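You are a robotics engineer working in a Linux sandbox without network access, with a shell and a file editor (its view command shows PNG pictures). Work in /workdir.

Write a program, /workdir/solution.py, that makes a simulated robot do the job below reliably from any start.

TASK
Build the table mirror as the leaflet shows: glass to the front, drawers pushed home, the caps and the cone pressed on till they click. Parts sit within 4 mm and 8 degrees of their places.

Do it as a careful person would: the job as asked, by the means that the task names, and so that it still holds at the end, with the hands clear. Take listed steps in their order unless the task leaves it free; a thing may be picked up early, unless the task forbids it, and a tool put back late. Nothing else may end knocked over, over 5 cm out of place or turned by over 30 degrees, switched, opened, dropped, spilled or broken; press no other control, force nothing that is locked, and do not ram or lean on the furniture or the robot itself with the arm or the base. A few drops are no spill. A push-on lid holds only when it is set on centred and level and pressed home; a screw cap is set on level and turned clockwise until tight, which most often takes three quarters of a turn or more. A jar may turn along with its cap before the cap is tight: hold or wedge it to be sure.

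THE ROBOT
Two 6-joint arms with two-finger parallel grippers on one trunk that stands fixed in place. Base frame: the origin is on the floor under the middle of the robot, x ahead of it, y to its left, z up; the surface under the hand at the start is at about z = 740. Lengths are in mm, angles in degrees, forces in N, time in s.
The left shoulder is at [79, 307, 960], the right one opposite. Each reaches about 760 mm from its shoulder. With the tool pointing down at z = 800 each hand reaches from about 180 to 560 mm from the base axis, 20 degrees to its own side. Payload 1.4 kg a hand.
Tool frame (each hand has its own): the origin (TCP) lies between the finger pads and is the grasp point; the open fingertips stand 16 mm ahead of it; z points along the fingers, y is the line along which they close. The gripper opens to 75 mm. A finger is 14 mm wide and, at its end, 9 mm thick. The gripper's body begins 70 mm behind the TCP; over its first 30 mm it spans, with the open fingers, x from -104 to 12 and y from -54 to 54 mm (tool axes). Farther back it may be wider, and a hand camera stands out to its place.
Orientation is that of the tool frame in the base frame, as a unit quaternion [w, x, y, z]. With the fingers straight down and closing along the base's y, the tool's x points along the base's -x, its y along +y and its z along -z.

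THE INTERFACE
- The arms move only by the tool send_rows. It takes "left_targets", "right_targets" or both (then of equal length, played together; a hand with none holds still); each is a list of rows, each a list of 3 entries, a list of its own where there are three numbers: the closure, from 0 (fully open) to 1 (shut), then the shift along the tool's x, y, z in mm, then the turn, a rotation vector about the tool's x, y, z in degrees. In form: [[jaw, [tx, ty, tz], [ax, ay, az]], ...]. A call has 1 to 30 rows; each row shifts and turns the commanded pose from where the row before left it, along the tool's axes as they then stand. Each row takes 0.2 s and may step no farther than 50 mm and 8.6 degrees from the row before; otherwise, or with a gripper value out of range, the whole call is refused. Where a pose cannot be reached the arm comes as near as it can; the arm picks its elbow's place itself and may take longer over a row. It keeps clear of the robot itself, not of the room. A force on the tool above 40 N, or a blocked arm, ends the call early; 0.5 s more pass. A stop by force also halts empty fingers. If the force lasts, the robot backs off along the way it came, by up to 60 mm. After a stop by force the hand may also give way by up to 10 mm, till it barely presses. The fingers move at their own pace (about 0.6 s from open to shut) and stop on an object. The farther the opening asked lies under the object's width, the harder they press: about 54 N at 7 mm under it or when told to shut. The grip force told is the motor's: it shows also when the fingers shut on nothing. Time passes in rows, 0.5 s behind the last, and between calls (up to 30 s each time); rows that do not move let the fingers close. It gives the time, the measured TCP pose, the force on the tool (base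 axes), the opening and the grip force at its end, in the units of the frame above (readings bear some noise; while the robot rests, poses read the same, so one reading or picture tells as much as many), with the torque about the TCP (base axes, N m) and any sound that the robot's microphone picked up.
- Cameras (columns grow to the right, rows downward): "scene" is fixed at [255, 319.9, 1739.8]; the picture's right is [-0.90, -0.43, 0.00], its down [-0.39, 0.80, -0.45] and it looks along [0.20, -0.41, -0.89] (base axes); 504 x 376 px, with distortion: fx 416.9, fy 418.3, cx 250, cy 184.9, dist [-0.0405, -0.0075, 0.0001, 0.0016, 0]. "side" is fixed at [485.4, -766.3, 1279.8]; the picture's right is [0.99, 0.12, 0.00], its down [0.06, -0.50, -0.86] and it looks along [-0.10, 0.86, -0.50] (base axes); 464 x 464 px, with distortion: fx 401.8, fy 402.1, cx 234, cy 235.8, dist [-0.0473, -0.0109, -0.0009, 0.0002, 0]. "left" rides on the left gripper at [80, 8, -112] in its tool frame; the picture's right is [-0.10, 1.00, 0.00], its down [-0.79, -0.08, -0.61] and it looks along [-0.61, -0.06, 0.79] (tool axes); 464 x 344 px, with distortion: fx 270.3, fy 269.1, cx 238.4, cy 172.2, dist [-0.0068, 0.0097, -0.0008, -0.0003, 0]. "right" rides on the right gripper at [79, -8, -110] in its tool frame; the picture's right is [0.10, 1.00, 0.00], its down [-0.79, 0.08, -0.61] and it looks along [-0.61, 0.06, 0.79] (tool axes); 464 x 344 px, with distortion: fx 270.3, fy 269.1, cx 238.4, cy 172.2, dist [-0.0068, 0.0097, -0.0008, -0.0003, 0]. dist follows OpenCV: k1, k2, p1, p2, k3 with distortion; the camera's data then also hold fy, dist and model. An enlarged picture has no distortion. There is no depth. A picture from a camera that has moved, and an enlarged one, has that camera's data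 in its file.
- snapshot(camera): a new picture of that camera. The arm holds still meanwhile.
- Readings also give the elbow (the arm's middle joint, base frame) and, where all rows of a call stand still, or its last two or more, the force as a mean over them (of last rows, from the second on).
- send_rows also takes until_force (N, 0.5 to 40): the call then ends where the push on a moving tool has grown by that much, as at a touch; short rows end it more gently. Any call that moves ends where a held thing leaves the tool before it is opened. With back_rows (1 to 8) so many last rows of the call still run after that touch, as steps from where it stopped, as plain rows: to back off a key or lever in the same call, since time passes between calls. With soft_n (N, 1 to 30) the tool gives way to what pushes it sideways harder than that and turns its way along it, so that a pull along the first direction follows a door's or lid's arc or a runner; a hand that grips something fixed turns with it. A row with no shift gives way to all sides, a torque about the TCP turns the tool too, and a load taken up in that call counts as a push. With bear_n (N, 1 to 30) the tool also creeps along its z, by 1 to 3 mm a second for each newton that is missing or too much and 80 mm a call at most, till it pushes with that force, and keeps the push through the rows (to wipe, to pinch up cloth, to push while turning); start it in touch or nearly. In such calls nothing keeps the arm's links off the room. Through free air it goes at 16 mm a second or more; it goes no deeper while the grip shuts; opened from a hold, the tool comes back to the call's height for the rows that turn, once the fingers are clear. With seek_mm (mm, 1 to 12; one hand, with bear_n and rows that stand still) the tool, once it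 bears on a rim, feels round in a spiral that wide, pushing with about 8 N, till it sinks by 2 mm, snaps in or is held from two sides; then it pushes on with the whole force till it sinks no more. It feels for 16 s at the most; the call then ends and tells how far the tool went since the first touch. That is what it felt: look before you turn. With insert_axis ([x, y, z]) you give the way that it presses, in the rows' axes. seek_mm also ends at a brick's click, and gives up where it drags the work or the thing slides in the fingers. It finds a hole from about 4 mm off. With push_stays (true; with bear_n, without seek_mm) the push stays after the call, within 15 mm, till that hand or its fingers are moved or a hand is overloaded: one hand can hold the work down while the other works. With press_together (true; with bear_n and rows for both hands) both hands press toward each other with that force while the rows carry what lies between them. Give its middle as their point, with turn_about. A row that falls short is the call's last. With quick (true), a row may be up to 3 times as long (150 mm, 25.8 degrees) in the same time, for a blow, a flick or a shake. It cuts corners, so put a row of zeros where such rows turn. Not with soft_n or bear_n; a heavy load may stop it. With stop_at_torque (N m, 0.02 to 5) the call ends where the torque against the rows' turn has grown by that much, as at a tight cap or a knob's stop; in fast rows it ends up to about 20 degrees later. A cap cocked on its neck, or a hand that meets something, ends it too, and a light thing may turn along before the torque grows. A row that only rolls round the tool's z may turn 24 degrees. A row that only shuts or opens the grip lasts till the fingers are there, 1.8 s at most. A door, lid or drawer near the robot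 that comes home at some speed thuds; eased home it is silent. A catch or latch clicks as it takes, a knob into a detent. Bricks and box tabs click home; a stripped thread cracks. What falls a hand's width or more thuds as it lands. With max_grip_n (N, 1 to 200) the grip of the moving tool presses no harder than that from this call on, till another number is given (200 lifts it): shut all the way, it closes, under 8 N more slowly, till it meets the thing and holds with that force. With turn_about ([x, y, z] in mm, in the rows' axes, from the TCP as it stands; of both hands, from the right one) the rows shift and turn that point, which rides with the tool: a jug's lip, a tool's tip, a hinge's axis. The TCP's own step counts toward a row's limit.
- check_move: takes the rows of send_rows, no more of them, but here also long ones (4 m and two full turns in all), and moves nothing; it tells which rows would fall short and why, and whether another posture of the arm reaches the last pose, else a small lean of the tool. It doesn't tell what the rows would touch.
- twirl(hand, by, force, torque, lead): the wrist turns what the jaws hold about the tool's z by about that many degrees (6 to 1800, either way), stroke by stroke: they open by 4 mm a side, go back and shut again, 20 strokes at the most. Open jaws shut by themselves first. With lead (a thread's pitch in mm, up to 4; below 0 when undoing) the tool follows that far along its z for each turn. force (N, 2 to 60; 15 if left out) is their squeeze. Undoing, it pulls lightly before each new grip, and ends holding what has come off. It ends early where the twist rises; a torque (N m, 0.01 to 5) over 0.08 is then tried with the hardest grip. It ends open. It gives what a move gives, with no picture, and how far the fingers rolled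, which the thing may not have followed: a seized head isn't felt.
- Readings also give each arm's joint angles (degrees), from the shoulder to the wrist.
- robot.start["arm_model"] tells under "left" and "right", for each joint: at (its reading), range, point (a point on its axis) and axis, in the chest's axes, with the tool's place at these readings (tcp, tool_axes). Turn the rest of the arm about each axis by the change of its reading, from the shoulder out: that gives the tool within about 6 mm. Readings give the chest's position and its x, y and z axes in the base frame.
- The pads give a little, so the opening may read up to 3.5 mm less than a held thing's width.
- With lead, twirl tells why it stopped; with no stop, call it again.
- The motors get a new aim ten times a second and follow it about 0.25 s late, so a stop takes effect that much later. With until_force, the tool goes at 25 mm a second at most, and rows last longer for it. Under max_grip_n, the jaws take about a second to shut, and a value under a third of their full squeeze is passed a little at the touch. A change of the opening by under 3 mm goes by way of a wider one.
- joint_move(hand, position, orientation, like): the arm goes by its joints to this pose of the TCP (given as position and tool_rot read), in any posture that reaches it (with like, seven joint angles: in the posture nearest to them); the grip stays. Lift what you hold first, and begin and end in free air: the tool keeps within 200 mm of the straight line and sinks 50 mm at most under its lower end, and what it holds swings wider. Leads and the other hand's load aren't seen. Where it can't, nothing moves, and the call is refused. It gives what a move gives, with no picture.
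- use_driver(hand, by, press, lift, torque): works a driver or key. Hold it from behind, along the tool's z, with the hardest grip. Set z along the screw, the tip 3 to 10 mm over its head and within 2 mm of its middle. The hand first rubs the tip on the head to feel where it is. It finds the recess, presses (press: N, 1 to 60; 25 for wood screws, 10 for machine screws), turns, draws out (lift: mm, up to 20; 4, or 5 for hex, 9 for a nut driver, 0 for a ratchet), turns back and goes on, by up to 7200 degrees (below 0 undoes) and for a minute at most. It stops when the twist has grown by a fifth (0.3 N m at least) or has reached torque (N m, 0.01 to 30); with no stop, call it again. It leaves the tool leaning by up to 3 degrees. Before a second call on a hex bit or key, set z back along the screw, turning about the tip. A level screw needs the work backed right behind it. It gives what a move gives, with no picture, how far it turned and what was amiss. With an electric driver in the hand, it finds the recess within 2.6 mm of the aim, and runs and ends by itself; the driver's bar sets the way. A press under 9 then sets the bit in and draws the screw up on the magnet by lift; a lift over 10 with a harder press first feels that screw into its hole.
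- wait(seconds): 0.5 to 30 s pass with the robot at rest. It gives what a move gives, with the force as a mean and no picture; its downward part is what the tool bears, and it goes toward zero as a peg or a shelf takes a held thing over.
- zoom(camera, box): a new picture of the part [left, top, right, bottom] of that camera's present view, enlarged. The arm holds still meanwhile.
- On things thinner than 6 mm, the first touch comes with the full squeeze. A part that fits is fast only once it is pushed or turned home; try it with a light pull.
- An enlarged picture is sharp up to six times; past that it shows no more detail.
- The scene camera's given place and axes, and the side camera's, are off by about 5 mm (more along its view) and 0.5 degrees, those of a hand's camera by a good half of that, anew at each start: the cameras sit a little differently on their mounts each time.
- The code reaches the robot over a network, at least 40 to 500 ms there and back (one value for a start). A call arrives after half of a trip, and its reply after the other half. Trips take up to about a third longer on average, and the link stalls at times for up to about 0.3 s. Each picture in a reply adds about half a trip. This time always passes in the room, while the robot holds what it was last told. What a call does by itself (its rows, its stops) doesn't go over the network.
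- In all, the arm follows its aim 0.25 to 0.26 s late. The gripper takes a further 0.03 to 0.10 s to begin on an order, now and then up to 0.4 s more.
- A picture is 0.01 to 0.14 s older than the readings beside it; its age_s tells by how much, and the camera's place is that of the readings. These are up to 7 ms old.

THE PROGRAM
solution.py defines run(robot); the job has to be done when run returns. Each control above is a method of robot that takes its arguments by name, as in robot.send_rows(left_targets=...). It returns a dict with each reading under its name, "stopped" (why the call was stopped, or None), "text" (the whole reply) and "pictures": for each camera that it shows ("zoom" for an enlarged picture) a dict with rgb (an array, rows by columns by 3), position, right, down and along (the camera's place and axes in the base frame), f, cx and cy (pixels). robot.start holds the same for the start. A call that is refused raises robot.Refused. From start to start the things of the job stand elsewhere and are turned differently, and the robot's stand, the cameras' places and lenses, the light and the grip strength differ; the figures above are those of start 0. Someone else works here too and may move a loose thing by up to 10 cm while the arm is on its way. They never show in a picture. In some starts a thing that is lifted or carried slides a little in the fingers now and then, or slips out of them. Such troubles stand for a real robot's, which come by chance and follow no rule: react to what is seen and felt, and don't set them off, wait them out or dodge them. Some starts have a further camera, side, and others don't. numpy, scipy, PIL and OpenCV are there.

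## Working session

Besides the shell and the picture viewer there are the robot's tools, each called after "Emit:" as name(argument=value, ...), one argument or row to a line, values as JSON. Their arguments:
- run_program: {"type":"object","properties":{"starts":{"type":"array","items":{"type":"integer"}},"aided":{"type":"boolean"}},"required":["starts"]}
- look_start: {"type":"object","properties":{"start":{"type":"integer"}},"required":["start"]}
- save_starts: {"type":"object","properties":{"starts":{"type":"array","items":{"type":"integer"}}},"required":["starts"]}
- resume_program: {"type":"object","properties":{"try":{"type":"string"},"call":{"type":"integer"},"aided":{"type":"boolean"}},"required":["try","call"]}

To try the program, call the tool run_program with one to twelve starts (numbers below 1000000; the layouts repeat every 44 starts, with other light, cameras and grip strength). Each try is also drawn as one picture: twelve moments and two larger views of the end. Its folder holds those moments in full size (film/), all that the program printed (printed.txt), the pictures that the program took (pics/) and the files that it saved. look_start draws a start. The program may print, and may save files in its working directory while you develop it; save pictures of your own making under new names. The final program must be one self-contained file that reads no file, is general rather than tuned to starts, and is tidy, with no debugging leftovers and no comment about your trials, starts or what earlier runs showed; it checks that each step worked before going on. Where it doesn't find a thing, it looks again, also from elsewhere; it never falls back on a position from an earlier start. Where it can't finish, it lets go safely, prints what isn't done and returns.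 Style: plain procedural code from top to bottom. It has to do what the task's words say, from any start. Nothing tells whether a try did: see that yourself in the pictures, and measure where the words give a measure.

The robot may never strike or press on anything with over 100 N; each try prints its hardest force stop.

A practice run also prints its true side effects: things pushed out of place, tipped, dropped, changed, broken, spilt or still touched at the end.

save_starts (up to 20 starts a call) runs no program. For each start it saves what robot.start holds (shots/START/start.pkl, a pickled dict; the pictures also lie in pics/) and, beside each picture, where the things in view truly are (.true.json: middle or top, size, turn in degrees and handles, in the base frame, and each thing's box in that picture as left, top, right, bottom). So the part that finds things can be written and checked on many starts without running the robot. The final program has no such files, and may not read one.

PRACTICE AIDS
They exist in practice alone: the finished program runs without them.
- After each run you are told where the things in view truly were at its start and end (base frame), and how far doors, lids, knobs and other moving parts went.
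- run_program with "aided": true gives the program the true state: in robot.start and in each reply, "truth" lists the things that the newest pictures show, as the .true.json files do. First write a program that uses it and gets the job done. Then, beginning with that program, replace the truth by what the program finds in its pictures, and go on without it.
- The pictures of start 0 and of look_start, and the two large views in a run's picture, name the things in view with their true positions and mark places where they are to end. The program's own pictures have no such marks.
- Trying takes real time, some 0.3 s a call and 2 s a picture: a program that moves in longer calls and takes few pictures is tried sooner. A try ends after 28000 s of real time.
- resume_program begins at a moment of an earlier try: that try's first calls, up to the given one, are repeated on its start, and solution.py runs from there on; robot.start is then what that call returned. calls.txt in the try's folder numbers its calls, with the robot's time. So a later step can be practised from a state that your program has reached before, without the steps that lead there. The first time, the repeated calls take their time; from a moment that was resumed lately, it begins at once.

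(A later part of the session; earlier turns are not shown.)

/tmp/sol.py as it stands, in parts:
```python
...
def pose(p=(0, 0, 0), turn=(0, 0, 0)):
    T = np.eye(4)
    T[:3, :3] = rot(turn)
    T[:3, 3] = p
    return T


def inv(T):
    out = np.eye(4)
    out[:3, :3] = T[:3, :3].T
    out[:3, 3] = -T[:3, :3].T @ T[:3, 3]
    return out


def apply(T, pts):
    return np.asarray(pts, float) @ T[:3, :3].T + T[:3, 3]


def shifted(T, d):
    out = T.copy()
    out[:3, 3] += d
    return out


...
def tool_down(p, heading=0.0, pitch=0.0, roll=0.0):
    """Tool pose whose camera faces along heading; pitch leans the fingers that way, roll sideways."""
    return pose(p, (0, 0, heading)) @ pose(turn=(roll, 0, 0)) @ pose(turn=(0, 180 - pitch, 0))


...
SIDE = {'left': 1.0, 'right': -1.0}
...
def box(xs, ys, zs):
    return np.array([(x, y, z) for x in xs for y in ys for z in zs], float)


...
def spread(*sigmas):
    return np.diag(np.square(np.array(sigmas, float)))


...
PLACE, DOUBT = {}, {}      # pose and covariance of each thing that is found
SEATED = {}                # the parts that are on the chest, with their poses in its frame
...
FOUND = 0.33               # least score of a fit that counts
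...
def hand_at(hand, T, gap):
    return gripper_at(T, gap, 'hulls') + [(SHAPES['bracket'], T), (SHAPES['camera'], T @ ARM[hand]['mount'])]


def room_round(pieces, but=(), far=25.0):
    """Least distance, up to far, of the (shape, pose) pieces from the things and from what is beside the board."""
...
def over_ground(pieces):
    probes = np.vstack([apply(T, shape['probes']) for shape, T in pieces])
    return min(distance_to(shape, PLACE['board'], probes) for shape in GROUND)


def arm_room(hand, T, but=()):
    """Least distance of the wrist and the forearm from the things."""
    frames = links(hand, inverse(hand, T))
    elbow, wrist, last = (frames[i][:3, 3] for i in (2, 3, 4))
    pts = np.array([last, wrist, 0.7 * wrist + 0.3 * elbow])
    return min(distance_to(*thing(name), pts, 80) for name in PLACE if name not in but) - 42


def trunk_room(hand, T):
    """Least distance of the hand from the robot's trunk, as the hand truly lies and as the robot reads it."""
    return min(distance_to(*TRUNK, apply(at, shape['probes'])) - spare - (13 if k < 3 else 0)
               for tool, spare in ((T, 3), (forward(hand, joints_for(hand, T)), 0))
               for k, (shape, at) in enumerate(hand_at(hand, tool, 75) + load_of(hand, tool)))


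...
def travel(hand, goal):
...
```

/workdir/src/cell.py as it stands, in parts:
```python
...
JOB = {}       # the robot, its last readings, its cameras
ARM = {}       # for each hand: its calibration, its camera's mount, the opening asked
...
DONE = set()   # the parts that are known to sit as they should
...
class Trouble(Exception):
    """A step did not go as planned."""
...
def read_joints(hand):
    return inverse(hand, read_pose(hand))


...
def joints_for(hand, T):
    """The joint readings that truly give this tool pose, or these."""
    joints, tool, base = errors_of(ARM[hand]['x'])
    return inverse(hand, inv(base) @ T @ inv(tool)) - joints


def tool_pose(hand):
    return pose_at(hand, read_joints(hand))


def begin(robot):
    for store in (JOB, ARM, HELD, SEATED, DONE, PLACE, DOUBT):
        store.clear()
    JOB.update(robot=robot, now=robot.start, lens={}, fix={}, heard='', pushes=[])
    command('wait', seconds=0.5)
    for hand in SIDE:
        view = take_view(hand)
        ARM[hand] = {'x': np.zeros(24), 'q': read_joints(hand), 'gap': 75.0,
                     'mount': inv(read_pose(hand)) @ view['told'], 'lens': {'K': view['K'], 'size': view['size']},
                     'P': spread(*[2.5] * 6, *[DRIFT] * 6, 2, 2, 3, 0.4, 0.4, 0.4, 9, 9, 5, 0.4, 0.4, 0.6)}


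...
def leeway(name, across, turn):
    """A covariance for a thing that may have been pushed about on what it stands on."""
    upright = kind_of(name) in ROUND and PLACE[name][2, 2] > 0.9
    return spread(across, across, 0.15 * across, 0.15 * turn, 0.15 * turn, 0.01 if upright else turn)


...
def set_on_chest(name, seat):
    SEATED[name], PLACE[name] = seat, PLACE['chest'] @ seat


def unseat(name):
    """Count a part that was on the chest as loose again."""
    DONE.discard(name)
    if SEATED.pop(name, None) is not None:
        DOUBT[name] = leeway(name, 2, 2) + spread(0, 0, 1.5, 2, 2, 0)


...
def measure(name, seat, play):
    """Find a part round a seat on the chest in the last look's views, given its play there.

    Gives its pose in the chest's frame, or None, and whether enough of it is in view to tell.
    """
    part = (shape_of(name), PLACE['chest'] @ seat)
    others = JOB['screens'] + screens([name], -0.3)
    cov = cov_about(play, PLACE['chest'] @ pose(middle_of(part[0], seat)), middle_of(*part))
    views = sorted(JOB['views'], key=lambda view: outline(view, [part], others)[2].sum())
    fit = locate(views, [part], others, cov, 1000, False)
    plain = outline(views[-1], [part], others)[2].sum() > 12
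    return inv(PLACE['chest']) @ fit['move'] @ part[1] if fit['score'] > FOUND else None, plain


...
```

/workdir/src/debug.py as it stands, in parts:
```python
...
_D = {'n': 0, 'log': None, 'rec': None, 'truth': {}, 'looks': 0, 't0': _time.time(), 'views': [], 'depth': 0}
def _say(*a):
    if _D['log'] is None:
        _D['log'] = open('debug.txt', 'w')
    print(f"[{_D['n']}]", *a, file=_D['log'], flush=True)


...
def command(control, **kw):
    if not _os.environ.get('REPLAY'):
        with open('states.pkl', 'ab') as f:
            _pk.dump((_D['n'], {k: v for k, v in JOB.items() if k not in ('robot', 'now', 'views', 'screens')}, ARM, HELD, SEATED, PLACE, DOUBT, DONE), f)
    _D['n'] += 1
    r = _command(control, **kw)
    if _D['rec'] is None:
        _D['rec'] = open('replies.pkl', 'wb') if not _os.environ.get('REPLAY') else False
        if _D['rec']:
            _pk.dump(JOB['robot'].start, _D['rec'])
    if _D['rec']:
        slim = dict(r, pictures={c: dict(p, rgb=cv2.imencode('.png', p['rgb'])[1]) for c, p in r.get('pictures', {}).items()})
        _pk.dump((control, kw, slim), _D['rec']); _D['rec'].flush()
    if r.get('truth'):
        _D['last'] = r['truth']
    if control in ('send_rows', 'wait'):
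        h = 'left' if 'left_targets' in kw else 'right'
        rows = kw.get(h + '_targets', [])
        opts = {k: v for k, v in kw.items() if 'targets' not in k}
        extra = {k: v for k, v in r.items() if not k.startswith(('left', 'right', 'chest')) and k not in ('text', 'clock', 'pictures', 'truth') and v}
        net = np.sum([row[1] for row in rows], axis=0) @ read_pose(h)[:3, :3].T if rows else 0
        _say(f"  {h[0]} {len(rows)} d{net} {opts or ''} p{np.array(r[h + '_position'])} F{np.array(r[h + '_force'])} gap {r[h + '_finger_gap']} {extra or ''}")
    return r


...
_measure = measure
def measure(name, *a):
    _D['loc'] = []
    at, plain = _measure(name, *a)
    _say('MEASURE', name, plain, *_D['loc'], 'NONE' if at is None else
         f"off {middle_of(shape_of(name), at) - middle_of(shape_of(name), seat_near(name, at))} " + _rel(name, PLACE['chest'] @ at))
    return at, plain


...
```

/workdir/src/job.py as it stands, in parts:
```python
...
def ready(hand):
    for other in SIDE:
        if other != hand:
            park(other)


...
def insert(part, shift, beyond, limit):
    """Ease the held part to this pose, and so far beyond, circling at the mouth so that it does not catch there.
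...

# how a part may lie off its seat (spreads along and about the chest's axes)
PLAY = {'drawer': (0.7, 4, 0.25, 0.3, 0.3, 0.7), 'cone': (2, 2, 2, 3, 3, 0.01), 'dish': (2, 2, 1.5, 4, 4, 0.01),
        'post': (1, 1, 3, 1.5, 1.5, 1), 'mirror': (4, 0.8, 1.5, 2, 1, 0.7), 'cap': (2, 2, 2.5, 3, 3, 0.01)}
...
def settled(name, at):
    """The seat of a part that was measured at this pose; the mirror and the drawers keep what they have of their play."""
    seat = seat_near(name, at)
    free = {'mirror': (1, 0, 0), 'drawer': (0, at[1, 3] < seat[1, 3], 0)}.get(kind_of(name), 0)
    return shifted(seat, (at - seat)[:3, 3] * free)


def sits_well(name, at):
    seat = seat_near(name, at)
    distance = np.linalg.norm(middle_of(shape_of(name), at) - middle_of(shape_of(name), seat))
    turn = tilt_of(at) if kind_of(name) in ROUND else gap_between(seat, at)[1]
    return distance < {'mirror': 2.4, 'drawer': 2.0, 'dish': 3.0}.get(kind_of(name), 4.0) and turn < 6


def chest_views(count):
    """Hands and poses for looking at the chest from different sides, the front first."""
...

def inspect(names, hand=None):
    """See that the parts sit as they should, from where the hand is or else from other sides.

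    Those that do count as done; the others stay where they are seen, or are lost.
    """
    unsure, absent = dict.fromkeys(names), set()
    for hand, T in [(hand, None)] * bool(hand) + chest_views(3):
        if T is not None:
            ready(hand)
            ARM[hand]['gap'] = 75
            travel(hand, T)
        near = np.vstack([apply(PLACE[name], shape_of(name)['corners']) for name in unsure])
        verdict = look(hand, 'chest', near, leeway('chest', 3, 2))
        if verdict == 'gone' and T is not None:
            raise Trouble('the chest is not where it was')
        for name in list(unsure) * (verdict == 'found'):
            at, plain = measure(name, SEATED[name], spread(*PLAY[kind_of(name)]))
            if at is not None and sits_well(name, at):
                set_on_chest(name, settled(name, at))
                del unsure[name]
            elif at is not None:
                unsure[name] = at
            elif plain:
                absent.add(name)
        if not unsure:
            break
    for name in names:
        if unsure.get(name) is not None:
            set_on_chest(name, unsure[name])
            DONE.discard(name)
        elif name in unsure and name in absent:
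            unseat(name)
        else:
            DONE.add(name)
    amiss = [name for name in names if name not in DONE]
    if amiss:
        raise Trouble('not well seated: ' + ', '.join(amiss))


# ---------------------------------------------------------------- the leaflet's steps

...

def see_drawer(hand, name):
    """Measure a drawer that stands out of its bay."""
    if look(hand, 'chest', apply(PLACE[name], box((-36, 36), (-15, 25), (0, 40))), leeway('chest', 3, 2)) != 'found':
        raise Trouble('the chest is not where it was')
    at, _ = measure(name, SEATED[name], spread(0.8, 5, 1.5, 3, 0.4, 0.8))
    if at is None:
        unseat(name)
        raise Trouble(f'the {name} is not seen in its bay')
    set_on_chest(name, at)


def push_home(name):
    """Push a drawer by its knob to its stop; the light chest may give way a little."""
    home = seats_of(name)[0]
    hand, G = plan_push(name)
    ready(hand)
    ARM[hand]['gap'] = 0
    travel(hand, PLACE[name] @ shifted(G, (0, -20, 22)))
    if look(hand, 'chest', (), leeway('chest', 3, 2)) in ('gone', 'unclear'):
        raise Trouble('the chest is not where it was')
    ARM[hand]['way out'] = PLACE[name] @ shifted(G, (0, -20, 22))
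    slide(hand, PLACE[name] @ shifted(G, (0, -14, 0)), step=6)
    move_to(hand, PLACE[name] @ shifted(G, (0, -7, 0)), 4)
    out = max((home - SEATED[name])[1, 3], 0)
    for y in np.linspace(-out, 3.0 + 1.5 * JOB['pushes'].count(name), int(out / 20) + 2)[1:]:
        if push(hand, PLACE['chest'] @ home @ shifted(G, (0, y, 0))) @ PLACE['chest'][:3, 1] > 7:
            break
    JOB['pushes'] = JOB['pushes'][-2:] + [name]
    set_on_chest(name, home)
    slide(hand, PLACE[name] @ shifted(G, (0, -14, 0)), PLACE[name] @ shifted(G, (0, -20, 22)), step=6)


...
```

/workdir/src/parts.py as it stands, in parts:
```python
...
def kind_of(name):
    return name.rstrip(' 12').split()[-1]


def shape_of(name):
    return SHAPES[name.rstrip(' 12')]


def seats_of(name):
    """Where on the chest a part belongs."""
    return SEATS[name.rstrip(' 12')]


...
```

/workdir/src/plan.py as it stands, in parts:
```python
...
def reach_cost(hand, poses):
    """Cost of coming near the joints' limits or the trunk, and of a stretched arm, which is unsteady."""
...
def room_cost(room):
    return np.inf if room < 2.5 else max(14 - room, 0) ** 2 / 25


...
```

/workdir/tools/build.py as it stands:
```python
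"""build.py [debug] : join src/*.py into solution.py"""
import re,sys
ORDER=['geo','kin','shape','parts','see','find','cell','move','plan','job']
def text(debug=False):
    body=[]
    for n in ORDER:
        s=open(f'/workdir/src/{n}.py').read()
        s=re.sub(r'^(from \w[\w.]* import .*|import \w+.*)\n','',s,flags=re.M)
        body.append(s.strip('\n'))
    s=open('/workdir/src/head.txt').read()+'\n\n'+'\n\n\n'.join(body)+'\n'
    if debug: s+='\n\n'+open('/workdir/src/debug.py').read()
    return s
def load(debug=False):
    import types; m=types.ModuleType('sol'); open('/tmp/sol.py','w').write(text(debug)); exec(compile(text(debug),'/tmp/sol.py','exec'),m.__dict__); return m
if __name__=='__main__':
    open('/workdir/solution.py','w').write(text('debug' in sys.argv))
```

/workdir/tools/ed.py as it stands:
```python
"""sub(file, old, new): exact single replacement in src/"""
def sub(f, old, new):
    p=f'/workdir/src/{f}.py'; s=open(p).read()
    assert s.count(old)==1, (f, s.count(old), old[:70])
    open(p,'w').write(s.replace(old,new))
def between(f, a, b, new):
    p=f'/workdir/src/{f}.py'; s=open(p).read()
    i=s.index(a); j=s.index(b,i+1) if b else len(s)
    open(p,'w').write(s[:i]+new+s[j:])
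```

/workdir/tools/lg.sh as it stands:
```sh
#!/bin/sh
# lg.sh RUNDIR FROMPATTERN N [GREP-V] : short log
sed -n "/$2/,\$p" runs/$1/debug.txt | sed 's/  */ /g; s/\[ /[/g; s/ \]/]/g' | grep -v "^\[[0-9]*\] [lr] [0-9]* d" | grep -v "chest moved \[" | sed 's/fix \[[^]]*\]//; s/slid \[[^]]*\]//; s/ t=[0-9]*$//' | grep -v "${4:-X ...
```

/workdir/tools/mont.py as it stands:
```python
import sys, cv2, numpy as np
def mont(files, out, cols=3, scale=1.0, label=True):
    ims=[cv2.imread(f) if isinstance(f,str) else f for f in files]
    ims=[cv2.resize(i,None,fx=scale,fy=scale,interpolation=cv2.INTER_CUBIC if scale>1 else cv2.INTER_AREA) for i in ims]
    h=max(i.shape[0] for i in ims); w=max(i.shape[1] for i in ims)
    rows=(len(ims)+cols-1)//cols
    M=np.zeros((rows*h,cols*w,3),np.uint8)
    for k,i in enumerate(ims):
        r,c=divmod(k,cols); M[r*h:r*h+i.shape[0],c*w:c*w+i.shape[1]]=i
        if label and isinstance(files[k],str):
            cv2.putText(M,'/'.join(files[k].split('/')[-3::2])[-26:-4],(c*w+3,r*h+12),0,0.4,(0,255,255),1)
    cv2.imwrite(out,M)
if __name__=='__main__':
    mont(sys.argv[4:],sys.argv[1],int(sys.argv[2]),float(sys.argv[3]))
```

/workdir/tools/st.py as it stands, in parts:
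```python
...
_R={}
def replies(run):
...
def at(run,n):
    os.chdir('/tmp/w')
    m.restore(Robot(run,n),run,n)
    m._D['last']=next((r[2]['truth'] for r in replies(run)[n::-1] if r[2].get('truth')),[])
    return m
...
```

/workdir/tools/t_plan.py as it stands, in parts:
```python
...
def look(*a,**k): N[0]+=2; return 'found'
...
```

```bash
cd /workdir; cat tools/t_plan.py tools/allplan.sh
```

```text
"""dry run of the job on true layouts, with a perfect arm and perfect looks"""
import sys; sys.path.insert(0,'/workdir/tools')
import build, time, numpy as np
from dv import full_truth
m=build.load()
Q={}; GAP={}; OUT=[]; N=[0]
def begin(s):
    for st in (m.JOB,m.ARM,m.HELD,m.SEATED,m.PLACE,m.DOUBT,m.DONE): st.clear()
    m.PLACE.update(full_truth(s)); m.note_elbow_room(); m.JOB['heard']=''
    for n in m.PLACE: m.DOUBT[n]=m.spread(1,1,1,1,1,1)
    for h,y in (('left',8),('right',-8)):
        M=m.pose((80,y,-112),(0,-37.6,0))@m.pose(turn=(0,0,90))
        m.ARM[h]={'x':np.zeros(24),'mount':M,'gap':75,'tuned':True,'lens':{'K':np.array([[270,0,238],[0,270,172],[0,0,1.]]),'size':np.array([464,344])}}
        Q[h]=m.forward(h,m.PARKED); GAP[h]=75
m.begin=begin
m.read_pose=lambda h:Q[h]
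m.read_gap=lambda h:GAP[h]
W=[0]
def command(control,**kw):
    N[0]+=1
    for h in m.SIDE:
        for jaw,t,r in kw.get(h+'_targets',[]):
            assert np.linalg.norm(t)<=50 and np.linalg.norm(r)<=8.6,(t,r)
            Q[h]=Q[h]@m.pose(t,r); GAP[h]=W[0] if jaw==1 else 75*(1-jaw)
            if m.margin_of(m.inverse(h,Q[h]))<-1: OUT.append('LIM')
    m.JOB['heard']+=' snap'
    return {'stopped':None,'text':''}
m.command=command
def look(*a,**k): N[0]+=2; return 'found'
m.look=look
m.measure=lambda name,seat,play:(seat,True)
m.survey=lambda:[m.park(h) for h in m.SIDE]
_take=m.take
def take(name,plan,*a):
    W[0]=plan['way']['width']
    OUT.append(f"{name[:4]}:{plan['hand'][0].upper()}p{plan['way']['pitch']}"+(f"l{m.tilt_of(plan['turn']):.0f}" if name=='mirror' else '')+f"c{plan['cost']:.0f}")
    _take(name,plan,*a)
m.take=take
_pd=m.put_down
def put_down(goal):
    OUT.append('>'+(f'@({goal[0,3]:.0f},{goal[1,3]:.0f},{m.yaw_of(goal):.0f})' if m.HELD['name']=='chest' else ''))
    _pd(goal)
m.put_down=put_down
_pp=m.plan_push
def plan_push(name):
    h,G=_pp(name); OUT.append(f'/{h[0]}{m.wrap(m.yaw_of(G@m.pose(turn=(0,180,0)))-90):.0f}'); return h,G
m.plan_push=plan_push
m.print=lambda *a:OUT.append('['+' '.join(map(str,a))+']')
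if __name__=='__main__':
  for s in map(int,sys.argv[1:]):
    OUT.clear(); t=time.time(); N[0]=0
    m.run(s)
    print(s,' '.join(OUT),f'{time.time()-t:.0f}s n{N[0]}',flush=True)
export OMP_NUM_THREADS=1; cd /workdir; (python3 tools/t_plan.py 0 1 2 3 4 5 6 7 8 9 > /tmp/p1.txt 2>&1 &  python3 tools/t_plan.py 10 11 12 13 14 15 16 17 18 19 > /tmp/p2.txt 2>&1; wait); cat /tmp/p1.txt /tmp/p2.txt | sed 's/\( LIM\)\+/ LIM/g; s/\[The mirror is built.\]/OK/; s/ cannot be brought to its place/ NO/g'
```

```bash
cd /workdir; cat > /tmp/e.py <<'E'
import sys; sys.path.insert(0,'/workdir/tools')
from ed import *
sub('cell',"lens={}, fix={}, heard='', pushes=[])","lens={}, fix={}, heard='')")
sub('job',"3.0 + 1.5 * JOB['pushes'].count(name)","3 + min(JOB['troubles'], 3)")
sub('job',"    JOB['pushes'] = JOB['pushes'][-2:] + [name]\n","")
E
python3 /tmp/e.py; python3 tools/build.py debug; echo "MOST_TROUBLES = 3" > hook.py; OMP_NUM_THREADS=1 timeout 500 python3 tools/t_plan.py 0 8 2>&1 | tail -30
```

```text
0 dish:Lp12c2 > ches:Rp12c5 >@(448,-86,-129) purp:Lp30c1 /l0 gree:Lp30c0 /l0 pink:Lp30c2 /l0 cone:Rp12c1 dish:Lp22c0 post:Rp24c0 post:Rp24c0 mirr:Rp15l5c2 cap :Rp37c1 cap :Rp22c0 [The mirror is built.] 40s n353
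8 ches:Rp12c5 >@(485,-62,-89) purp:Rp24c1 /r0 gree:Lp24c2 /l0 pink:Lp15c0 > pink:Lp30c0 /l0 cone:Rp12c1 dish:Lp37c1 post:Rp36c1 post:Rp24c0 mirr:Rp-30l5c1 cap :Rp22c1 cap :Rp30c1 [The mirror is built.] 18s n352
```

Emit:
run_program(
  starts=[0,5,8],
  aided=true,
)

```text
start 0: the program ran to its end; ended at 351 s after 183 calls; force stops 0; side effects: none; picture: runs/020_start0/film.png
truly, at the start (base frame, mm): cream drawer chest middle [517.0, -57.0, 785.0], turned -89.0 degrees; green mini drawer middle [396.0, 186.0, 765.0], turned -89.0 degrees; pink mini drawer middle [543.0, 189.0, 765.0], turned -89.0 degrees; purple mini drawer middle [397.0, 96.0, 765.0], turned -89.0 degrees; gold mirror post middle [485.0, -232.0, 805.0], turned -89.0 degrees; gold mirror post middle [486.0, -312.0, 805.0], turned -89.0 degrees; round pink mirror middle [576.0, -271.0, 812.0], turned -89.0 degrees; blue earring dish middle [373.0, -65.0, 756.0], turned 11.0 degrees; white post cap middle [369.0, -204.0, 759.0], turned -6.0 degrees; white post cap middle [386.0, -269.0, 759.0], turned -89.0 degrees; yellow ring cone middle [387.0, -329.0, 773.0], turned -89.0 degrees; wooden parts stand middle [531.0, -272.0, 781.0], turned -89.0 degrees; white washing basket middle [575.0, 390.0, 785.0], turned 180.0 degrees; lilac t-shirt middle [598.0, 398.0, 788.0]; green felt board middle [472.0, -68.0, 744.0], turned -89.0 degrees; folded lilac t-shirt middle [519.0, -584.0, 769.0], turned -89.0 degrees
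truly, at the end (base frame, mm): cream drawer chest middle [451.0, -101.0, 785.0], turned -127.0 degrees; green mini drawer middle [396.0, 186.0, 765.0], turned -89.0 degrees; pink mini drawer middle [543.0, 189.0, 765.0], turned -89.0 degrees; purple mini drawer middle [402.0, -145.0, 777.0], turned -126.0 degrees; gold mirror post middle [485.0, -232.0, 805.0], turned -89.0 degrees; gold mirror post middle [486.0, -312.0, 805.0], turned -89.0 degrees; round pink mirror middle [576.0, -271.0, 812.0], turned -89.0 degrees; blue earring dish middle [499.0, 114.0, 756.0], turned -79.0 degrees; white post cap middle [369.0, -204.0, 759.0], turned -6.0 degrees; white post cap middle [386.0, -269.0, 759.0], turned -89.0 degrees; yellow ring cone middle [387.0, -329.0, 773.0], turned -89.0 degrees
Trouble: the chest is not seen where it was
Trouble: not well seated: purple drawer
Trouble: not well seated: purple drawer
Not done: mirror, post 1, post 2, green drawer, pink drawer, purple drawer, dish, cone, cap 1, cap 2

start 5: the program ran to its end; ended at 265 s after 164 calls; force stops 0; side effects: none; picture: runs/020_start5/film.png
truly, at the start (base frame, mm): cream drawer chest middle [430.0, 37.0, 785.0], turned -91.0 degrees; green mini drawer middle [318.0, 284.0, 765.0], turned -91.0 degrees; pink mini drawer middle [465.0, 281.0, 765.0], turned -91.0 degrees; purple mini drawer middle [316.0, 194.0, 765.0], turned -91.0 degrees; gold mirror post middle [392.0, -138.0, 805.0], turned -91.0 degrees; gold mirror post middle [390.0, -218.0, 805.0], turned -91.0 degrees; round pink mirror middle [481.0, -179.0, 812.0], turned -91.0 degrees; blue earring dish middle [311.0, 86.0, 756.0], turned 53.0 degrees; white post cap middle [292.0, -111.0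, 759.0], turned -91.0 degrees; white post cap middle [291.0, -171.0, 759.0], turned -91.0 degrees; yellow ring cone middle [273.0, -230.0, 773.0], turned 17.0 degrees; green felt board middle [385.0, 28.0, 744.0], turned -91.0 degrees; wooden parts stand middle [436.0, -179.0, 781.0], turned -91.0 degrees; table mirror leaflet middle [665.0, -53.0, 873.0], turned -92.0 degrees; folded lilac t-shirt middle [419.0, -484.0, 769.0], turned -89.0 degrees; folded lilac t-shirt middle [436.0, -479.0, 749.0], turned -91.0 degrees
truly, at the end (base frame, mm): cream drawer chest middle [470.0, 43.0, 785.0], turned -91.0 degrees; green mini drawer middle [318.0, 284.0, 765.0], turned -91.0 degrees; pink mini drawer middle [458.0, 44.0, 777.0], turned -92.0 degrees; purple mini drawer middle [316.0, 194.0, 765.0], turned -91.0 degrees; gold mirror post middle [392.0, -138.0, 805.0], turned -91.0 degrees; gold mirror post middle [390.0, -218.0, 805.0], turned -91.0 degrees; round pink mirror middle [481.0, -179.0, 812.0], turned -91.0 degrees; blue earring dish middle [479.0, 206.0, 756.0], turned 82.0 degrees; white post cap middle [292.0, -111.0, 759.0], turned -91.0 degrees; white post cap middle [291.0, -171.0, 759.0], turned -91.0 degrees; yellow ring cone middle [273.0, -230.0, 773.0], turned 17.0 degrees; folded lilac t-shirt middle [419.0, -484.0, 769.0], turned -89.0 degrees; folded lilac t-shirt middle [436.0, -479.0, 749.0], turned -91.0 degrees; white washing basket middle [475.0, 490.0, 785.0], turned -180.0 degrees; wooden parts stand middle [436.0, -179.0, 781.0], turned -91.0 degrees; lilac t-shirt middle [497.0, 498.0, 788.0]
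Trouble: the pink drawer is not seen where it was
Trouble: not well seated: pink drawer
Trouble: not well seated: pink drawer
Not done: mirror, post 1, post 2, green drawer, pink drawer, purple drawer, dish, cone, cap 1, cap 2

start 8: the program ran to its end; ended at 311 s after 207 calls; force stops 0; side effects: none; picture: runs/020_start8/film.png
truly, at the start (base frame, mm): cream drawer chest middle [418.0, -79.0, 785.0], turned -12.0 degrees; green mini drawer middle [349.0, 185.0, 765.0], turned -89.0 degrees; pink mini drawer middle [511.0, 179.0, 765.0], turned -133.0 degrees; purple mini drawer middle [350.0, 95.0, 765.0], turned -89.0 degrees; gold mirror post middle [438.0, -233.0, 805.0], turned -89.0 degrees; gold mirror post middle [439.0, -313.0, 805.0], turned -89.0 degrees; round pink mirror middle [528.0, -272.0, 812.0], turned -89.0 degrees; blue earring dish middle [619.0, 18.0, 748.0], turned 1.0 degrees; white post cap middle [348.0, -221.0, 759.0], turned 90.0 degrees; white post cap middle [338.0, -270.0, 759.0], turned -89.0 degrees; yellow ring cone middle [353.0, -349.0, 773.0], turned 28.0 degrees; wooden parts stand middle [483.0, -273.0, 781.0], turned -89.0 degrees; green felt board middle [425.0, -69.0, 744.0], turned -89.0 degrees; folded lilac t-shirt middle [469.0, -584.0, 769.0], turned -89.0 degrees; folded lilac t-shirt middle [486.0, -579.0, 749.0], turned -91.0 degrees
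truly, at the end (base frame, mm): cream drawer chest middle [479.0, -69.0, 785.0], turned -90.0 degrees; green mini drawer middle [469.0, -4.0, 777.0], turned -90.0 degrees; pink mini drawer middle [511.0, 179.0, 765.0], turned -133.0 degrees; purple mini drawer middle [467.0, -133.0, 777.0], turned -89.0 degrees; gold mirror post middle [438.0, -233.0, 805.0], turned -89.0 degrees; gold mirror post middle [439.0, -313.0, 805.0], turned -89.0 degrees; round pink mirror middle [528.0, -272.0, 812.0], turned -89.0 degrees; blue earring dish middle [619.0, 18.0, 748.0], turned 1.0 degrees; white post cap middle [348.0, -221.0, 759.0], turned 90.0 degrees; white post cap middle [338.0, -270.0, 759.0], turned -89.0 degrees; yellow ring cone middle [354.0, -349.0, 773.0], turned 28.0 degrees; wooden parts stand middle [483.0, -273.0, 781.0], turned -89.0 degrees; white washing basket middle [525.0, 390.0, 785.0], turned -180.0 degrees; folded lilac t-shirt middle [469.0, -584.0, 769.0], turned -89.0 degrees
Trouble: not well seated: green drawer
Trouble: not well seated: green drawer
Trouble: not well seated: green drawer
Not done: mirror, post 1, post 2, green drawer, pink drawer, dish, cone, cap 1, cap 2
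```

```bash
cd /workdir; sh tools/lg.sh 020_start5 PUSH_HOME 28 "RECO\|SURV\|NEXT\|INSP\|LOOK"; echo; sh tools/lg.sh 020_start8 "PUSH_HOME" 40 "RECO\|SURV\|NEXT\|INSP\|LOOK\|held"; grep -B6 "TROUBLE the" runs/020_start[05]/debug.txt | cut -c1-200
```

```text
[108] PUSH_HOME pink drawer
[114] lag [0.1 -1.2 -0.1]
[115] lag [-0.1 -1.2 -0.9]
[116] lag [1.2 8.8 1.4]
[120] MEASURE pink drawer True 0.72(0.77,0.91,207) off [-0.7 -5.1 -0.] inchest [-0.8 -51.2 12.2] r[-0.2 -0. -0.1] err [-0.1 0.5 0.] ttilt 0
[123] MEASURE pink drawer True 0.68(0.73,0.91,197) off [-0.4 -4.8 -0.] inchest [-0.4 -50.9 12.1] r[-0.1 -0. -0.1] err [0.2 0.8 -0.] ttilt 0
[126] MEASURE pink drawer True 0.62(0.68,0.86,191) off [-0.5 -5. 0.] inchest [-0.8 -51. 12.2] r[-0.1 -0. -0.4] err [0.1 0.6 0.1] ttilt 0
[126] TROUBLE not well seated: pink drawer
[134] STOCK missing [] chest est [466.7 43.2 785.1] y-91.9 t0.2 true [470.0, 43.0, 785.0] y-91.0 t0
[134] PUSH_HOME pink drawer
[140] lag [2.3 8.4 1.3]
[144] MEASURE pink drawer True 0.59(0.64,0.90,203) off [-0.3 -4.4 -0.] inchest [-0.9 -50.5 12.2] r[-0.1 0.1 -0.9] err [0.3 0.1 0.1] ttilt 0
[147] MEASURE pink drawer True 0.64(0.69,0.90,195) off [-0.3 -4.7 -0.] inchest [-0.4 -50.8 12.2] r[-0.2 -0. -0.2] err [0.3 -0.1 -0.] ttilt 0
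[150] MEASURE pink drawer True 0.61(0.70,0.83,188) off [-0.5 -4.7 0.] inchest [-0.7 -50.8 12.3] r[-0.3 -0. -0.3] err [0.1 -0.2 0.1] ttilt 0
[150] TROUBLE not well seated: pink drawer
[158] STOCK missing [] chest est [467.2 43.3 784.9] y-91.9 t0.3 true [470.0, 43.0, 785.0] y-91.0 t0
[164] STOCK missing [] chest est [467.2 43.3 785.] y-91.9 t0.4 true [470.0, 43.0, 785.0] y-91.0 t0
[164] END t=341 cpu=48

[81] PUSH_HOME purple drawer
[89] lag [-0.1 0.2 -0.9]
[90] lag [-0.8 0.4 -1.2]
[91] lag [-1.9 6.7 1.8]
[95] MEASURE purple drawer True 0.69(0.77,0.86,192) off [0.1 -5.2 0.] inchest [64. -51.2 12.2] r[-0.2 -0. -0.1] err [0.6 -0.5 0.2] ttilt 0
[98] MEASURE purple drawer True 0.68(0.73,0.89,188) off [-0.3 -4.9 -0.] inchest [63.9 -50.9 12.1] r[-0.1 0. 0.3] err [0.3 0.1 0.1] ttilt 0
[101] MEASURE purple drawer True 0.33(0.46,0.60,25) off [-0.2 1. 0.] inchest [63.7 -45. 12.1] r[-0. 0. -0.2] err [0.4 5.9 0.] ttilt 0
[101] BRING green drawer
[101] TAKE green drawer left pitch 12 w 58 cost 4.9
[105] green drawer moved [0.1 -0.2 0.2 0.4 -0.6 -0.6] inchest [-265.3 -150.6 0.3] r[0. -0.8 -2.4] err [-1.8 0.4 0.2] ttilt 0
[107] green drawer moved [-0.8 0.1 -0.2 0.1 0.6 0.1] inchest [-265.5 -151.5 0.5] r[-0.6 -0.6 -2.3] err [-1.9 -0.3 0.] ttilt 0
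[110] LINE_UP
[120] lag [-0.1 -1.1 0.9]
[121] lag [0.2 -0.6 0.4]
[122] lag [0.6 0.1 0.2]
[123] lag [-0.4 -0.2 -0.4]
[123] WENT_IN green drawer []
[123] LET_GO
[128] MEASURE green drawer True 0.81(0.88,0.89,534) off [0.1 -49.5 1.4] inchest [-64.1 -93.9 10.3] r[4.8 0.1 -0.2] err [0.1 1. 0.5] ttilt 6
[128] PUSH_HOME green drawer
[134] lag [0.2 1.2 -0.6]
[135] lag [0.2 0.7 -1.1]
[136] lag [-0.3 2. -0.1]
[140] MEASURE green drawer True 0.59(0.80,0.63,65) off [-0.6 -2.9 0.] inchest [-65. -48.9 12.1] r[-0. 0. -0.5] err [-0. 0.4 -0.] ttilt 0
[143] MEASURE green drawer True 0.72(0.79,0.87,38) off [-0.4 -2.9 -0.] inchest [-64.7 -48.9 12.1] r[0. -0. -0.3] err [0.2 0.3 0.1] ttilt 0
[147] MEASURE green drawer True 0.62(0.71,0.81,59) off [-0.9 -3.3 0.1] inchest [-65.4 -49.3 12.2] r[-0.1 -0. -0.7] err [-0.3 -0.2 0.2] ttilt 0
[147] TROUBLE not well seated: green drawer
[155] STOCK missing [] chest est [469.2 -70.6 785.2] y-87.0 t0.2 true [475.0, -71.0, 785.0] y-87.0 t0
[155] PUSH_HOME green drawer
[160] lag [0.3 5.9 1.7]
[164] chest moved MUCH [2.4 0.8 0.4 0.1 0.1 -0.8] est [470.1 -69.3 785.6] y-88.1 t0.3 true [477.0, -70.0, 785.0] y-88.0 t0
[164] MEASURE green drawer True 0.72(0.81,0.83,63) off [-0.8 -3. 0.] inchest [-65.1 -49. 12.1] r[-0. 0. -0.6] err [-0.4 0.5 0.2] ttilt 0
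[167] MEASURE green drawer True 0.73(0.78,0.92,36) off [-0.5 -2.8 -0.] inchest [-64.7 -48.8 12.1] r[0. 0. -0.4] err [-0.1 0.9 -0.] ttilt 0
[170] MEASURE green drawer True 0.61(0.69,0.85,59) off [-0.9 -3.1 0.1] inchest [-65.3 -49.1 12.2] r[-0.1 -0. -0.6] err [-0.5 0.4 0.2] ttilt 0
[170] TROUBLE not well seated: green drawer
[178] STOCK missing [] chest est [470.9 -69.8 784.8] y-88.2 t0.2 true [477.0, -70.0, 785.0] y-88.0 t0
[178] PUSH_HOME green drawer
[183] lag [0.7 5.7 2.1]
[187] chest moved MUCH [2.6 1. 0.3 0.2 0. -1.2] est [472.1 -68.2 785.6] y-89.8 t0.2 true [479.0, -69.0, 785.0] y-90.0 t0
[187] MEASURE green drawer True 0.68(0.77,0.84,61) off [-0.7 -2.8 0.] inchest [-65.1 -48.8 12.1] r[-0. 0. -0.6] err [0.3 -0.5 0.1] ttilt 0
runs/020_start0/debug.txt-[54]    dish moved [-0.8  1.3  0.5 -0.3  0.1  0. ] inchest [-171.9  -16.3    1.5] r[-0.5 -0.   0.1] err [-0.5 -0.2  0.4] ttilt 0
runs/020_start0/debug.txt-[54] TAKE chest right pitch 24 w 22.4 cost 4.9 t=124
runs/020_start0/debug.txt-[55]   l 30 d[-206.6 -167.8  201.6]  p[200.4 329.3 997.2] F[-0.6 -0.1 -0.5] gap 54.5 
runs/020_start0/debug.txt-[56]   l 6 d[-52.3  22.2   1.4]  p[154.6 364.9 997.9] F[ 0.1 -0.4  0. ] gap 54.5 
runs/020_start0/debug.txt-[57]   r 20 d[301.9 328.8 -82.4]  p[ 525.1 -131.7  862. ] F[-2.7 -1.3  0.1] gap 42.0 
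runs/020_start0/debug.txt-[58] LOOK r chest gone fix [ 1.1 -2.7 -0.7] m 255/586 0.07(0.20,0.04,237)
runs/020_start0/debug.txt:[58] TROUBLE the chest is not seen where it was
--
runs/020_start5/debug.txt-[72]    chest moved [-0.3 -0.7  0.3  0.2 -0.5 -0.1] est [465.2  42.9 784.3] y-91.7 t0.5 true [470.0, 43.0, 785.0] y-91.0 t0
runs/020_start5/debug.txt-[72] NEXT_STEP t=158
runs/020_start5/debug.txt-[72] BRING pink drawer t=158
runs/020_start5/debug.txt-[72] TAKE pink drawer left pitch 24 w 58 cost 0.4 t=158
runs/020_start5/debug.txt-[73]   l 8 d[-72.4 174.2 -38.4]  p[413.8 280.9 836.8] F[ 1.8 -0.1 -0.8] gap 75.0 
runs/020_start5/debug.txt-[74] LOOK l pink drawer gone fix [-1.6  0.3 -0.7] m 333/543 0.17(0.34,0.31,170)
runs/020_start5/debug.txt:[74] TROUBLE the pink drawer is not seen where it was
```

```bash
cd /workdir; cat > /tmp/a.py <<'E'
import sys; sys.path.insert(0,'/workdir/tools')
from st import *
import st
for run,ns in (('020_start5',(116,140)),('020_start8',(91,136,160,183)),('019_start5',(110,133))):
  for n in ns:
    m=at(run,n); kw=replies(run)[n][1]; h='left' if 'left_targets' in kw else 'right'
    T=m.inv(m.PLACE['chest'])@m.tool_pose(h)
    edge=m.apply(m.inv(T),(T[0,3],-50,52.3))
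    print(run,n,h,'tcp',T[:3,3],'z',T[:3,2].round(2).tolist(),'x',T[:3,0].round(2).tolist(),'edge in tool',edge, 'knob',m.apply(m.inv(T),(T[0,3],-13-46,29)))
  st._R.clear()
E
OMP_NUM_THREADS=1 python3 /tmp/a.py
```

```text
020_start5 116 left tcp [ -1.2 -77.3  35.5] z [-0.01, 0.47, -0.88] x [-0.01, -0.88, -0.47] edge in tool [-32.    0.2  -2.1] knob [-13.2  -0.   14.3]
020_start5 140 left tcp [ -2.3 -75.9  35.6] z [0.0, 0.47, -0.88] x [-0.01, -0.88, -0.47] edge in tool [-30.7   0.2  -2.5] knob [-11.8   0.1  13.8]
020_start8 91 right tcp [ 65.9 -76.3  35. ] z [-0.0, 0.48, -0.88] x [0.0, -0.88, -0.48] edge in tool [-31.3  -0.1  -2.5] knob [-12.2  -0.1  13.6]
020_start8 136 left tcp [-66.4 -74.   37.3] z [0.3, 0.29, -0.91] x [-0.64, -0.64, -0.42] edge in tool [-21.7  17.   -6.6] knob [-6.2 10.6 12. ]
020_start8 160 right tcp [-64.3 -74.4  35.2] z [-0.01, 0.48, -0.88] x [-0.0, -0.88, -0.48] edge in tool [-29.7   0.1  -3.4] knob [-10.6  -0.   12.8]
020_start8 183 right tcp [-64.7 -73.3  34.8] z [-0.0, 0.48, -0.88] x [0.0, -0.88, -0.48] edge in tool [-28.8  -0.   -4.2] knob [-9.8 -0.1 11.9]
019_start5 110 left tcp [ -1.1 -80.1  37.4] z [-0.0, 0.5, -0.87] x [0.0, -0.87, -0.5] edge in tool [-33.6  -0.1   2.2] knob [-14.1  -0.1  17.8]
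019_start5 133 left tcp [ -2.1 -67.   37.3] z [0.34, -0.0, -0.94] x [-0.94, -0.01, -0.34] edge in tool [ -5.2  16.9 -14.1] knob [2.8 8.  7.8]
```

```bash
cd /workdir; grep -A12 "TROUBLE the" runs/020_start[05]/debug.txt | grep "STOCK\|TAKE" | cut -c1-200; grep "pink drawer moved" runs/020_start5/debug.txt | head -2 | cut -c1-170
cat > /tmp/e.py <<'E'
import sys; sys.path.insert(0,'/workdir/tools')
from ed import *
between('job',"def plan_push(name):","def see_drawer(",
'''def plan_push(name):
    """The best hand, and its pose in the drawer's frame, for pushing on the drawer's knob with shut fingers."""
    home, options = PLACE['chest'] @ seats_of(name)[0], [(np.inf, None, None)]
    for aside, pitch, lean in [(0, 54, 0), *box((-90, -65, 65, 90), (0, 18, 34), (0, 15, 30))]:
        G = pose((0, 0, 17), (lean, 0, 0)) @ tool_down((0, 0, 0), 90 + aside, pitch) @ pose((0, 0, -11))
        G = shifted(G, (0, -13 - apply(G, box((-7, 7), (-10, 10), (7, 15)))[:, 1].max(), 0))
        stops = [home @ shifted(G, (0, 3, 0))] + [PLACE[name] @ shifted(G, (0, -14, z)) for z in (0, 25)]
        for hand in SIDE:
            cost = reach_cost(hand, stops) + np.abs(joints_for(hand, stops[1]) - read_joints(hand)).max() / 50 + abs(lean - 15) / 40
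            if cost < min(options, key=lambda option: option[0])[0] and room_round(hand_at(hand, stops[0], 0), [name]) > 1.5:
                room = min(min(room_round(hand_at(hand, T, 0)[2:]), trunk_room(hand, T), arm_room(hand, T),
                               over_ground(hand_at(hand, T, 0)[2:]) - 6,
                               room_round(hand_at(hand, T, 0)[:2], ['chest', *SEATED])) for T in stops)
                options.append((cost + room_cost(room), hand, G))
    cost, hand, G = min(options, key=lambda option: option[0])
    if np.isinf(cost):
        JOB['cramped'] = True
        raise Trouble(f'the {name} cannot be reached to push it home')
    return hand, G


''')
between('job',"def inspect(names, hand=None):","# ---------------------------------------------------------------- the leaflet's steps",
'''def inspect(names, hand=None):
    """See that the parts sit as they should, from where the hand is or else from other sides.

    Those that do count as done; the others stay where they are seen, or are lost.
    """
    best, absent = dict.fromkeys(names, (0, None)), set()
    for hand, T in [(hand, None)] * bool(hand) + chest_views(3):
        unsure = [name for name, (score, at) in best.items() if score < SURE or not sits_well(name, at)]
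        if not unsure:
            break
        if T is not None:
            ready(hand)
            ARM[hand]['gap'] = 75
            travel(hand, T)
        near = np.vstack([apply(PLACE[name], shape_of(name)['corners']) for name in unsure])
        verdict = look(hand, 'chest', near, leeway('chest', 3, 2))
        if verdict == 'gone' and T is not None:
            raise Trouble('the chest is not where it was')
        for name in unsure * (verdict == 'found'):
            at, score, plain = measure(name, SEATED[name], spread(*PLAY[kind_of(name)]))
            if score > max(best[name][0], FOUND):
                best[name] = score, at
            elif plain:
                absent.add(name)
    for name, (score, at) in best.items():
        if at is None and name in absent:
            unseat(name)
        elif at is None or sits_well(name, at):
            set_on_chest(name, SEATED[name] if at is None else settled(name, at))
            DONE.add(name)
        else:
            set_on_chest(name, at)
            DONE.discard(name)
    amiss = [name for name in names if name not in DONE]
    if amiss:
        raise Trouble('not well seated: ' + ', '.join(amiss))


''')
sub('job',"""    at, _ = measure(name, SEATED[name], spread(0.8, 5, 1.5, 3, 0.4, 0.8))
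    if at is None:""","""    at, score, _ = measure(name, SEATED[name], spread(0.8, 5, 1.5, 3, 0.4, 0.8))
    if score < FOUND:""")
sub('job',"# how a part may lie off its seat","SURE = 0.45     # the score from which one view of a part is enough\n# how a part may lie off its seat")
sub('cell',"Gives its pose in the chest's frame, or None, and whether","Gives its pose in the chest's frame, its score, and whether")
sub('cell',"""@ part[1] if fit['score'] > FOUND else None, plain""","""@ part[1], fit['score'], plain""")
sub('debug',"""    at, plain = _measure(name, *a)
    _say('MEASURE', name, plain, *_D['loc'], 'NONE' if at is None else""","""    at, score, plain = _measure(name, *a)
    _say('MEASURE', name, plain, *_D['loc'], 'NONE' if score < FOUND else""")
sub('debug',"    return at, plain","    return at, score, plain")
E
python3 /tmp/e.py; sed -i 's/(seat,True)/(seat,0.8,True)/' tools/t_plan.py; sed -i "s|OUT.append(f'/{h\[0\]}.*; return h,G|OUT.append(f'/{h[0]}{G[:3,2].round(1).tolist()[:2]}'.replace(' ','').replace('0.','.')); return h,G|" tools/t_plan.py; python3 tools/build.py debug; sh tools/allplan.sh
```

```text
runs/020_start0/debug.txt-[66] STOCK missing [] chest est [424.1 -79.6 784.9] y-91.6 t0.3 true [422.0, -80.0, 785.0] y-91.0 t0
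runs/020_start0/debug.txt-[66] TAKE chest right pitch 24 w 22.4 cost 5.5 t=152
runs/020_start5/debug.txt-[82] STOCK missing [] chest est [466.8  43.2 784.4] y-91.9 t0.5 true [470.0, 43.0, 785.0] y-91.0 t0
runs/020_start5/debug.txt-[82] TAKE pink drawer left pitch 24 w 58 cost 0.8 t=175
[85]    pink drawer moved [-0.9  0.  -0.1  0.   0.1  0. ] inchest [-223.2  -77.4    0.8] r[-0.6  0.   2.3] err [-1.   0.9  0.5] ttilt 0
[87]    pink drawer moved [-0.3  0.1 -0.2 -0.   0.5 -0.1] inchest [-223.3  -77.8    0.9] r[-1.1  0.   2.3] err [-1.1  0.6  0.3] ttilt 0
0 dish:Lp12c2 > ches:Rp12c5 >@(448,-86,-129) purp:Lp30c1 /l[.3,.4] gree:Lp30c0 /l[-.3,.4] pink:Lp30c2 /l[.3,.4] cone:Rp12c1 dish:Lp22c0 post:Rp24c0 post:Rp24c0 mirr:Rp15l5c2 cap :Rp37c1 cap :Rp22c0 OK 23s n353
1 dish:Lp22c2 > ches:Lp12c8 >@(461,79,-95) pink:Lp24c0 /l[.3,.4] gree:Lp18c5 /l[.3,.4] purp:Lp15c1 > purp:Lp18c2 /l[.3,.4] cone:Lp12c1 dish:Lp12c0 post:Lp24c0 post:Rp24c0 mirr:Rp45l0c0 cap :Lp22c0 cap :Lp22c0 OK 18s n368
2 ches:Rp12c6 >@(480,9,-93) pink:Lp30c0 /l[.3,.4] gree:Lp30c1 /l[.3,.4] purp:Lp30c0 /l[.0,.8] cone:Rp12c1 dish:Lp44c3 post:Rp48c1 post:Rp24c0 mirr:Rp45l5c1 cap :Rp22c0 cap :Lp30c1 OK 13s n331
3 dish:Lp12c2 > ches:Lp24c13 >@(463,2,-92) pink:Lp24c0 /l[.3,.4] gree:Lp15c2 > gree:Lp24c2 /l[.3,.4] purp:Lp15c1 > purp:Lp24c2 /l[.3,.4] cone:Rp12c1 dish:Lp12c0 post:Lp36c1 post:Rp24c0 mirr:Rp45l0c0 cap :Rp22c0 cap :Lp22c0 OK 16s n393
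4 purp:Lp24c2 /l[.3,.4] pink:Lp30c0 /l[-.3,.4] gree:Lp24c1 /l[-.3,.4] cone:Rp12c1 dish:Lp30c1 post:Lp36c1 post:Rp24c0 mirr:Rp30l0c0 cap :Rp12c0 cap :Lp22c1 OK 24s n311
5 dish:Lp12c2 > ches:Lp12c11 >@(469,45,-91) pink:Lp30c0 /l[.3,.4] gree:Lp15c2 > gree:Lp30c1 /l[.3,.4] purp:Lp15c0 > purp:Rp30c0 /r[-.3,.4] cone:Rp12c1 dish:Lp12c0 post:Lp24c0 post:Rp24c0 mirr:Rp45l0c0 cap :Rp30c1 cap :Lp22c0 OK 24s n390
6 dish:Lp12c2 > ches:Lp12c3 >@(484,42,-94) pink:Lp24c1 /l[.3,.4] purp:Lp30c2 /l[.3,.4] gree:Lp30c1 /l[.3,.4] cone:Rp12c1 dish:Lp12c0 post:Lp36c1 post:Rp24c0 mirr:Rp45l0c1 cap :Rp30c1 cap :Lp30c1 OK 18s n352
7 ches:Lp24c7 >@(477,48,-90) pink:Lp30c0 /l[.3,.4] purp:Lp18c4 /l[.3,.4] gree:Lp18c4 /l[.3,.4] cone:Rp12c1 dish:Lp12c0 post:Lp36c1 post:Rp24c0 mirr:Rp56l0c1 cap :Rp30c1 cap :Lp22c0 OK 17s n328
8 ches:Rp12c5 >@(485,-62,-89) purp:Rp24c1 /r[-.3,.4] gree:Lp24c2 /l[.3,.4] pink:Lp15c0 > pink:Lp30c0 /l[.0,.8] cone:Rp12c1 dish:Lp37c1 post:Rp36c1 post:Rp24c0 mirr:Rp-30l5c1 cap :Rp22c1 cap :Rp30c1 OK 19s n351
9 ches:Lp12c11 >@(485,-1,-91) pink:Lp15c2 > pink:Lp30c0 /l[.0,.8] gree:Lp18c4 /l[.3,.4] purp:Lp18c3 /l[.3,.4] cone:Rp12c1 dish:Lp12c0 post:Lp48c1 post:Rp24c0 mirr:Rp45l0c1 cap :Rp22c1 cap :Lp30c1 OK 21s n350
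10 dish:Lp12c4 > ches:Lp36c12 >@(473,54,-90) purp:Lp30c0 /l[.0,.8] gree:Lp15c1 > gree:Lp24c1 /l[.3,.4] pink:Lp30c3 /l[.3,.4] cone:Rp12c1 dish:Lp12c0 post:Lp48c1 post:Rp24c0 mirr:Rp45l5c2 cap :Rp30c1 cap :Lp22c0 OK 20s n369
11 ches:Lp12c9 >@(502,16,28) ches:Lp12c8 >@(471,-19,-92) pink:Lp30c0 /l[.3,.4] gree:Lp30c1 /l[.3,.4] purp:Lp30c0 /l[.3,.4] cone:Rp12c1 dish:Rp37c2 post:Rp36c1 post:Rp24c0 mirr:Rp45l12c5 cap :Rp44c1 cap :Rp37c1 OK 18s n344
12 ches:Rp12c10 >@(463,-96,-90) pink:Lp24c0 /l[.3,.4] gree:Lp24c2 /l[.3,.4] purp:Rp24c1 /r[-.3,.4] cone:Rp12c1 dish:Lp30c1 post:Rp24c0 post:Rp24c0 mirr:Rp30l15c8 cap :Rp44c1 cap :Rp22c0 OK 18s n337
13 dish:Lp12c1 > ches:Rp12c19 >@(410,65,-142) purp:Lp15c1 > purp:Lp30c0 /l[-.0,.3] pink:Lp30c3 > pink:Lp24c1 /l[-.0,.5] gree:Lp15c0 > gree:Lp30c0 /l[-.3,.4] cone:Rp12c1 dish:Lp12c0 post:Lp24c0 post:Rp24c0 mirr:Rp30l0c0 cap :Rp12c0 cap :Lp22c0 OK 27s n417
14 ches:Rp24c13 >@(452,-75,-119) pink:Lp15c3 > pink:Lp30c2 /l[.3,.4] purp:Lp18c4 /l[.3,.4] gree:Lp30c0 /l[.3,.4] cone:Rp12c1 dish:Lp37c1 post:Rp24c0 post:Rp24c0 mirr:Rp30l9c2 cap :Rp44c1 cap :Rp30c1 OK 33s n352
15 ches:Lp24c5 >@(496,86,-89) pink:Lp30c0 /l[.3,.4] purp:Lp24c2 /l[.3,.4] gree:Lp24c1 /l[.3,.4] cone:Lp22c1 dish:Lp12c0 post:Lp24c1 post:Rp36c1 mirr:Rp56l0c1 cap :Lp30c1 cap :Lp22c1 OK 19s n326
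16 ches:Rp12c21 >@(373,63,-90) pink:Lp12c7 /l[.0,.0] purp:Lp15c9 > purp:Rp12c7 /r[-.0,.0] gree:Lp-12c7 > gree:Rp12c7 /l[.3,.0] cone:Rp-5c8 dish:Rp22c2 post:Lp24c0 post:Rp24c0 mirr:Rp30l0c0 cap :Rp-12c1 cap :Lp-12c1 [Trouble: the left hand has no free way] OK 54s n386
17 dish:Rp12c7 > ches:Lp24c5 >@(452,-60,-130) pink:Lp30c0 /l[.3,.4] purp:Lp30c2 /l[.3,.4] gree:Lp30c0 /l[-.3,.4] cone:Rp12c1 dish:Rp30c5 post:Rp24c0 post:Rp24c0 mirr:Rp30l5c1 cap :Rp37c1 cap :Rp30c1 OK 43s n349
18 ches:Rp12c5 >@(443,-100,-129) purp:Lp24c1 /l[.3,.4] gree:Lp30c0 /l[.3,.4] pink:Lp30c4 /l[.3,.4] cone:Rp12c1 dish:Rp37c2 post:Rp24c0 post:Rp24c0 mirr:Rp15l5c1 cap :Rp44c1 cap :Rp22c0 OK 24s n323
19 ches:Rp12c17 >@(469,28,-90) pink:Lp30c2 > pink:Rp30c0 /r[-.3,.4] purp:Lp15c1 > purp:Lp30c0 /l[.3,.4] gree:Lp15c0 > gree:Lp30c0 /l[.3,.4] cone:Rp12c1 dish:Lp12c0 post:Lp36c1 post:Rp24c0 mirr:Rp45l0c0 cap :Rp22c0 cap :Lp22c0 OK 19s n396
```

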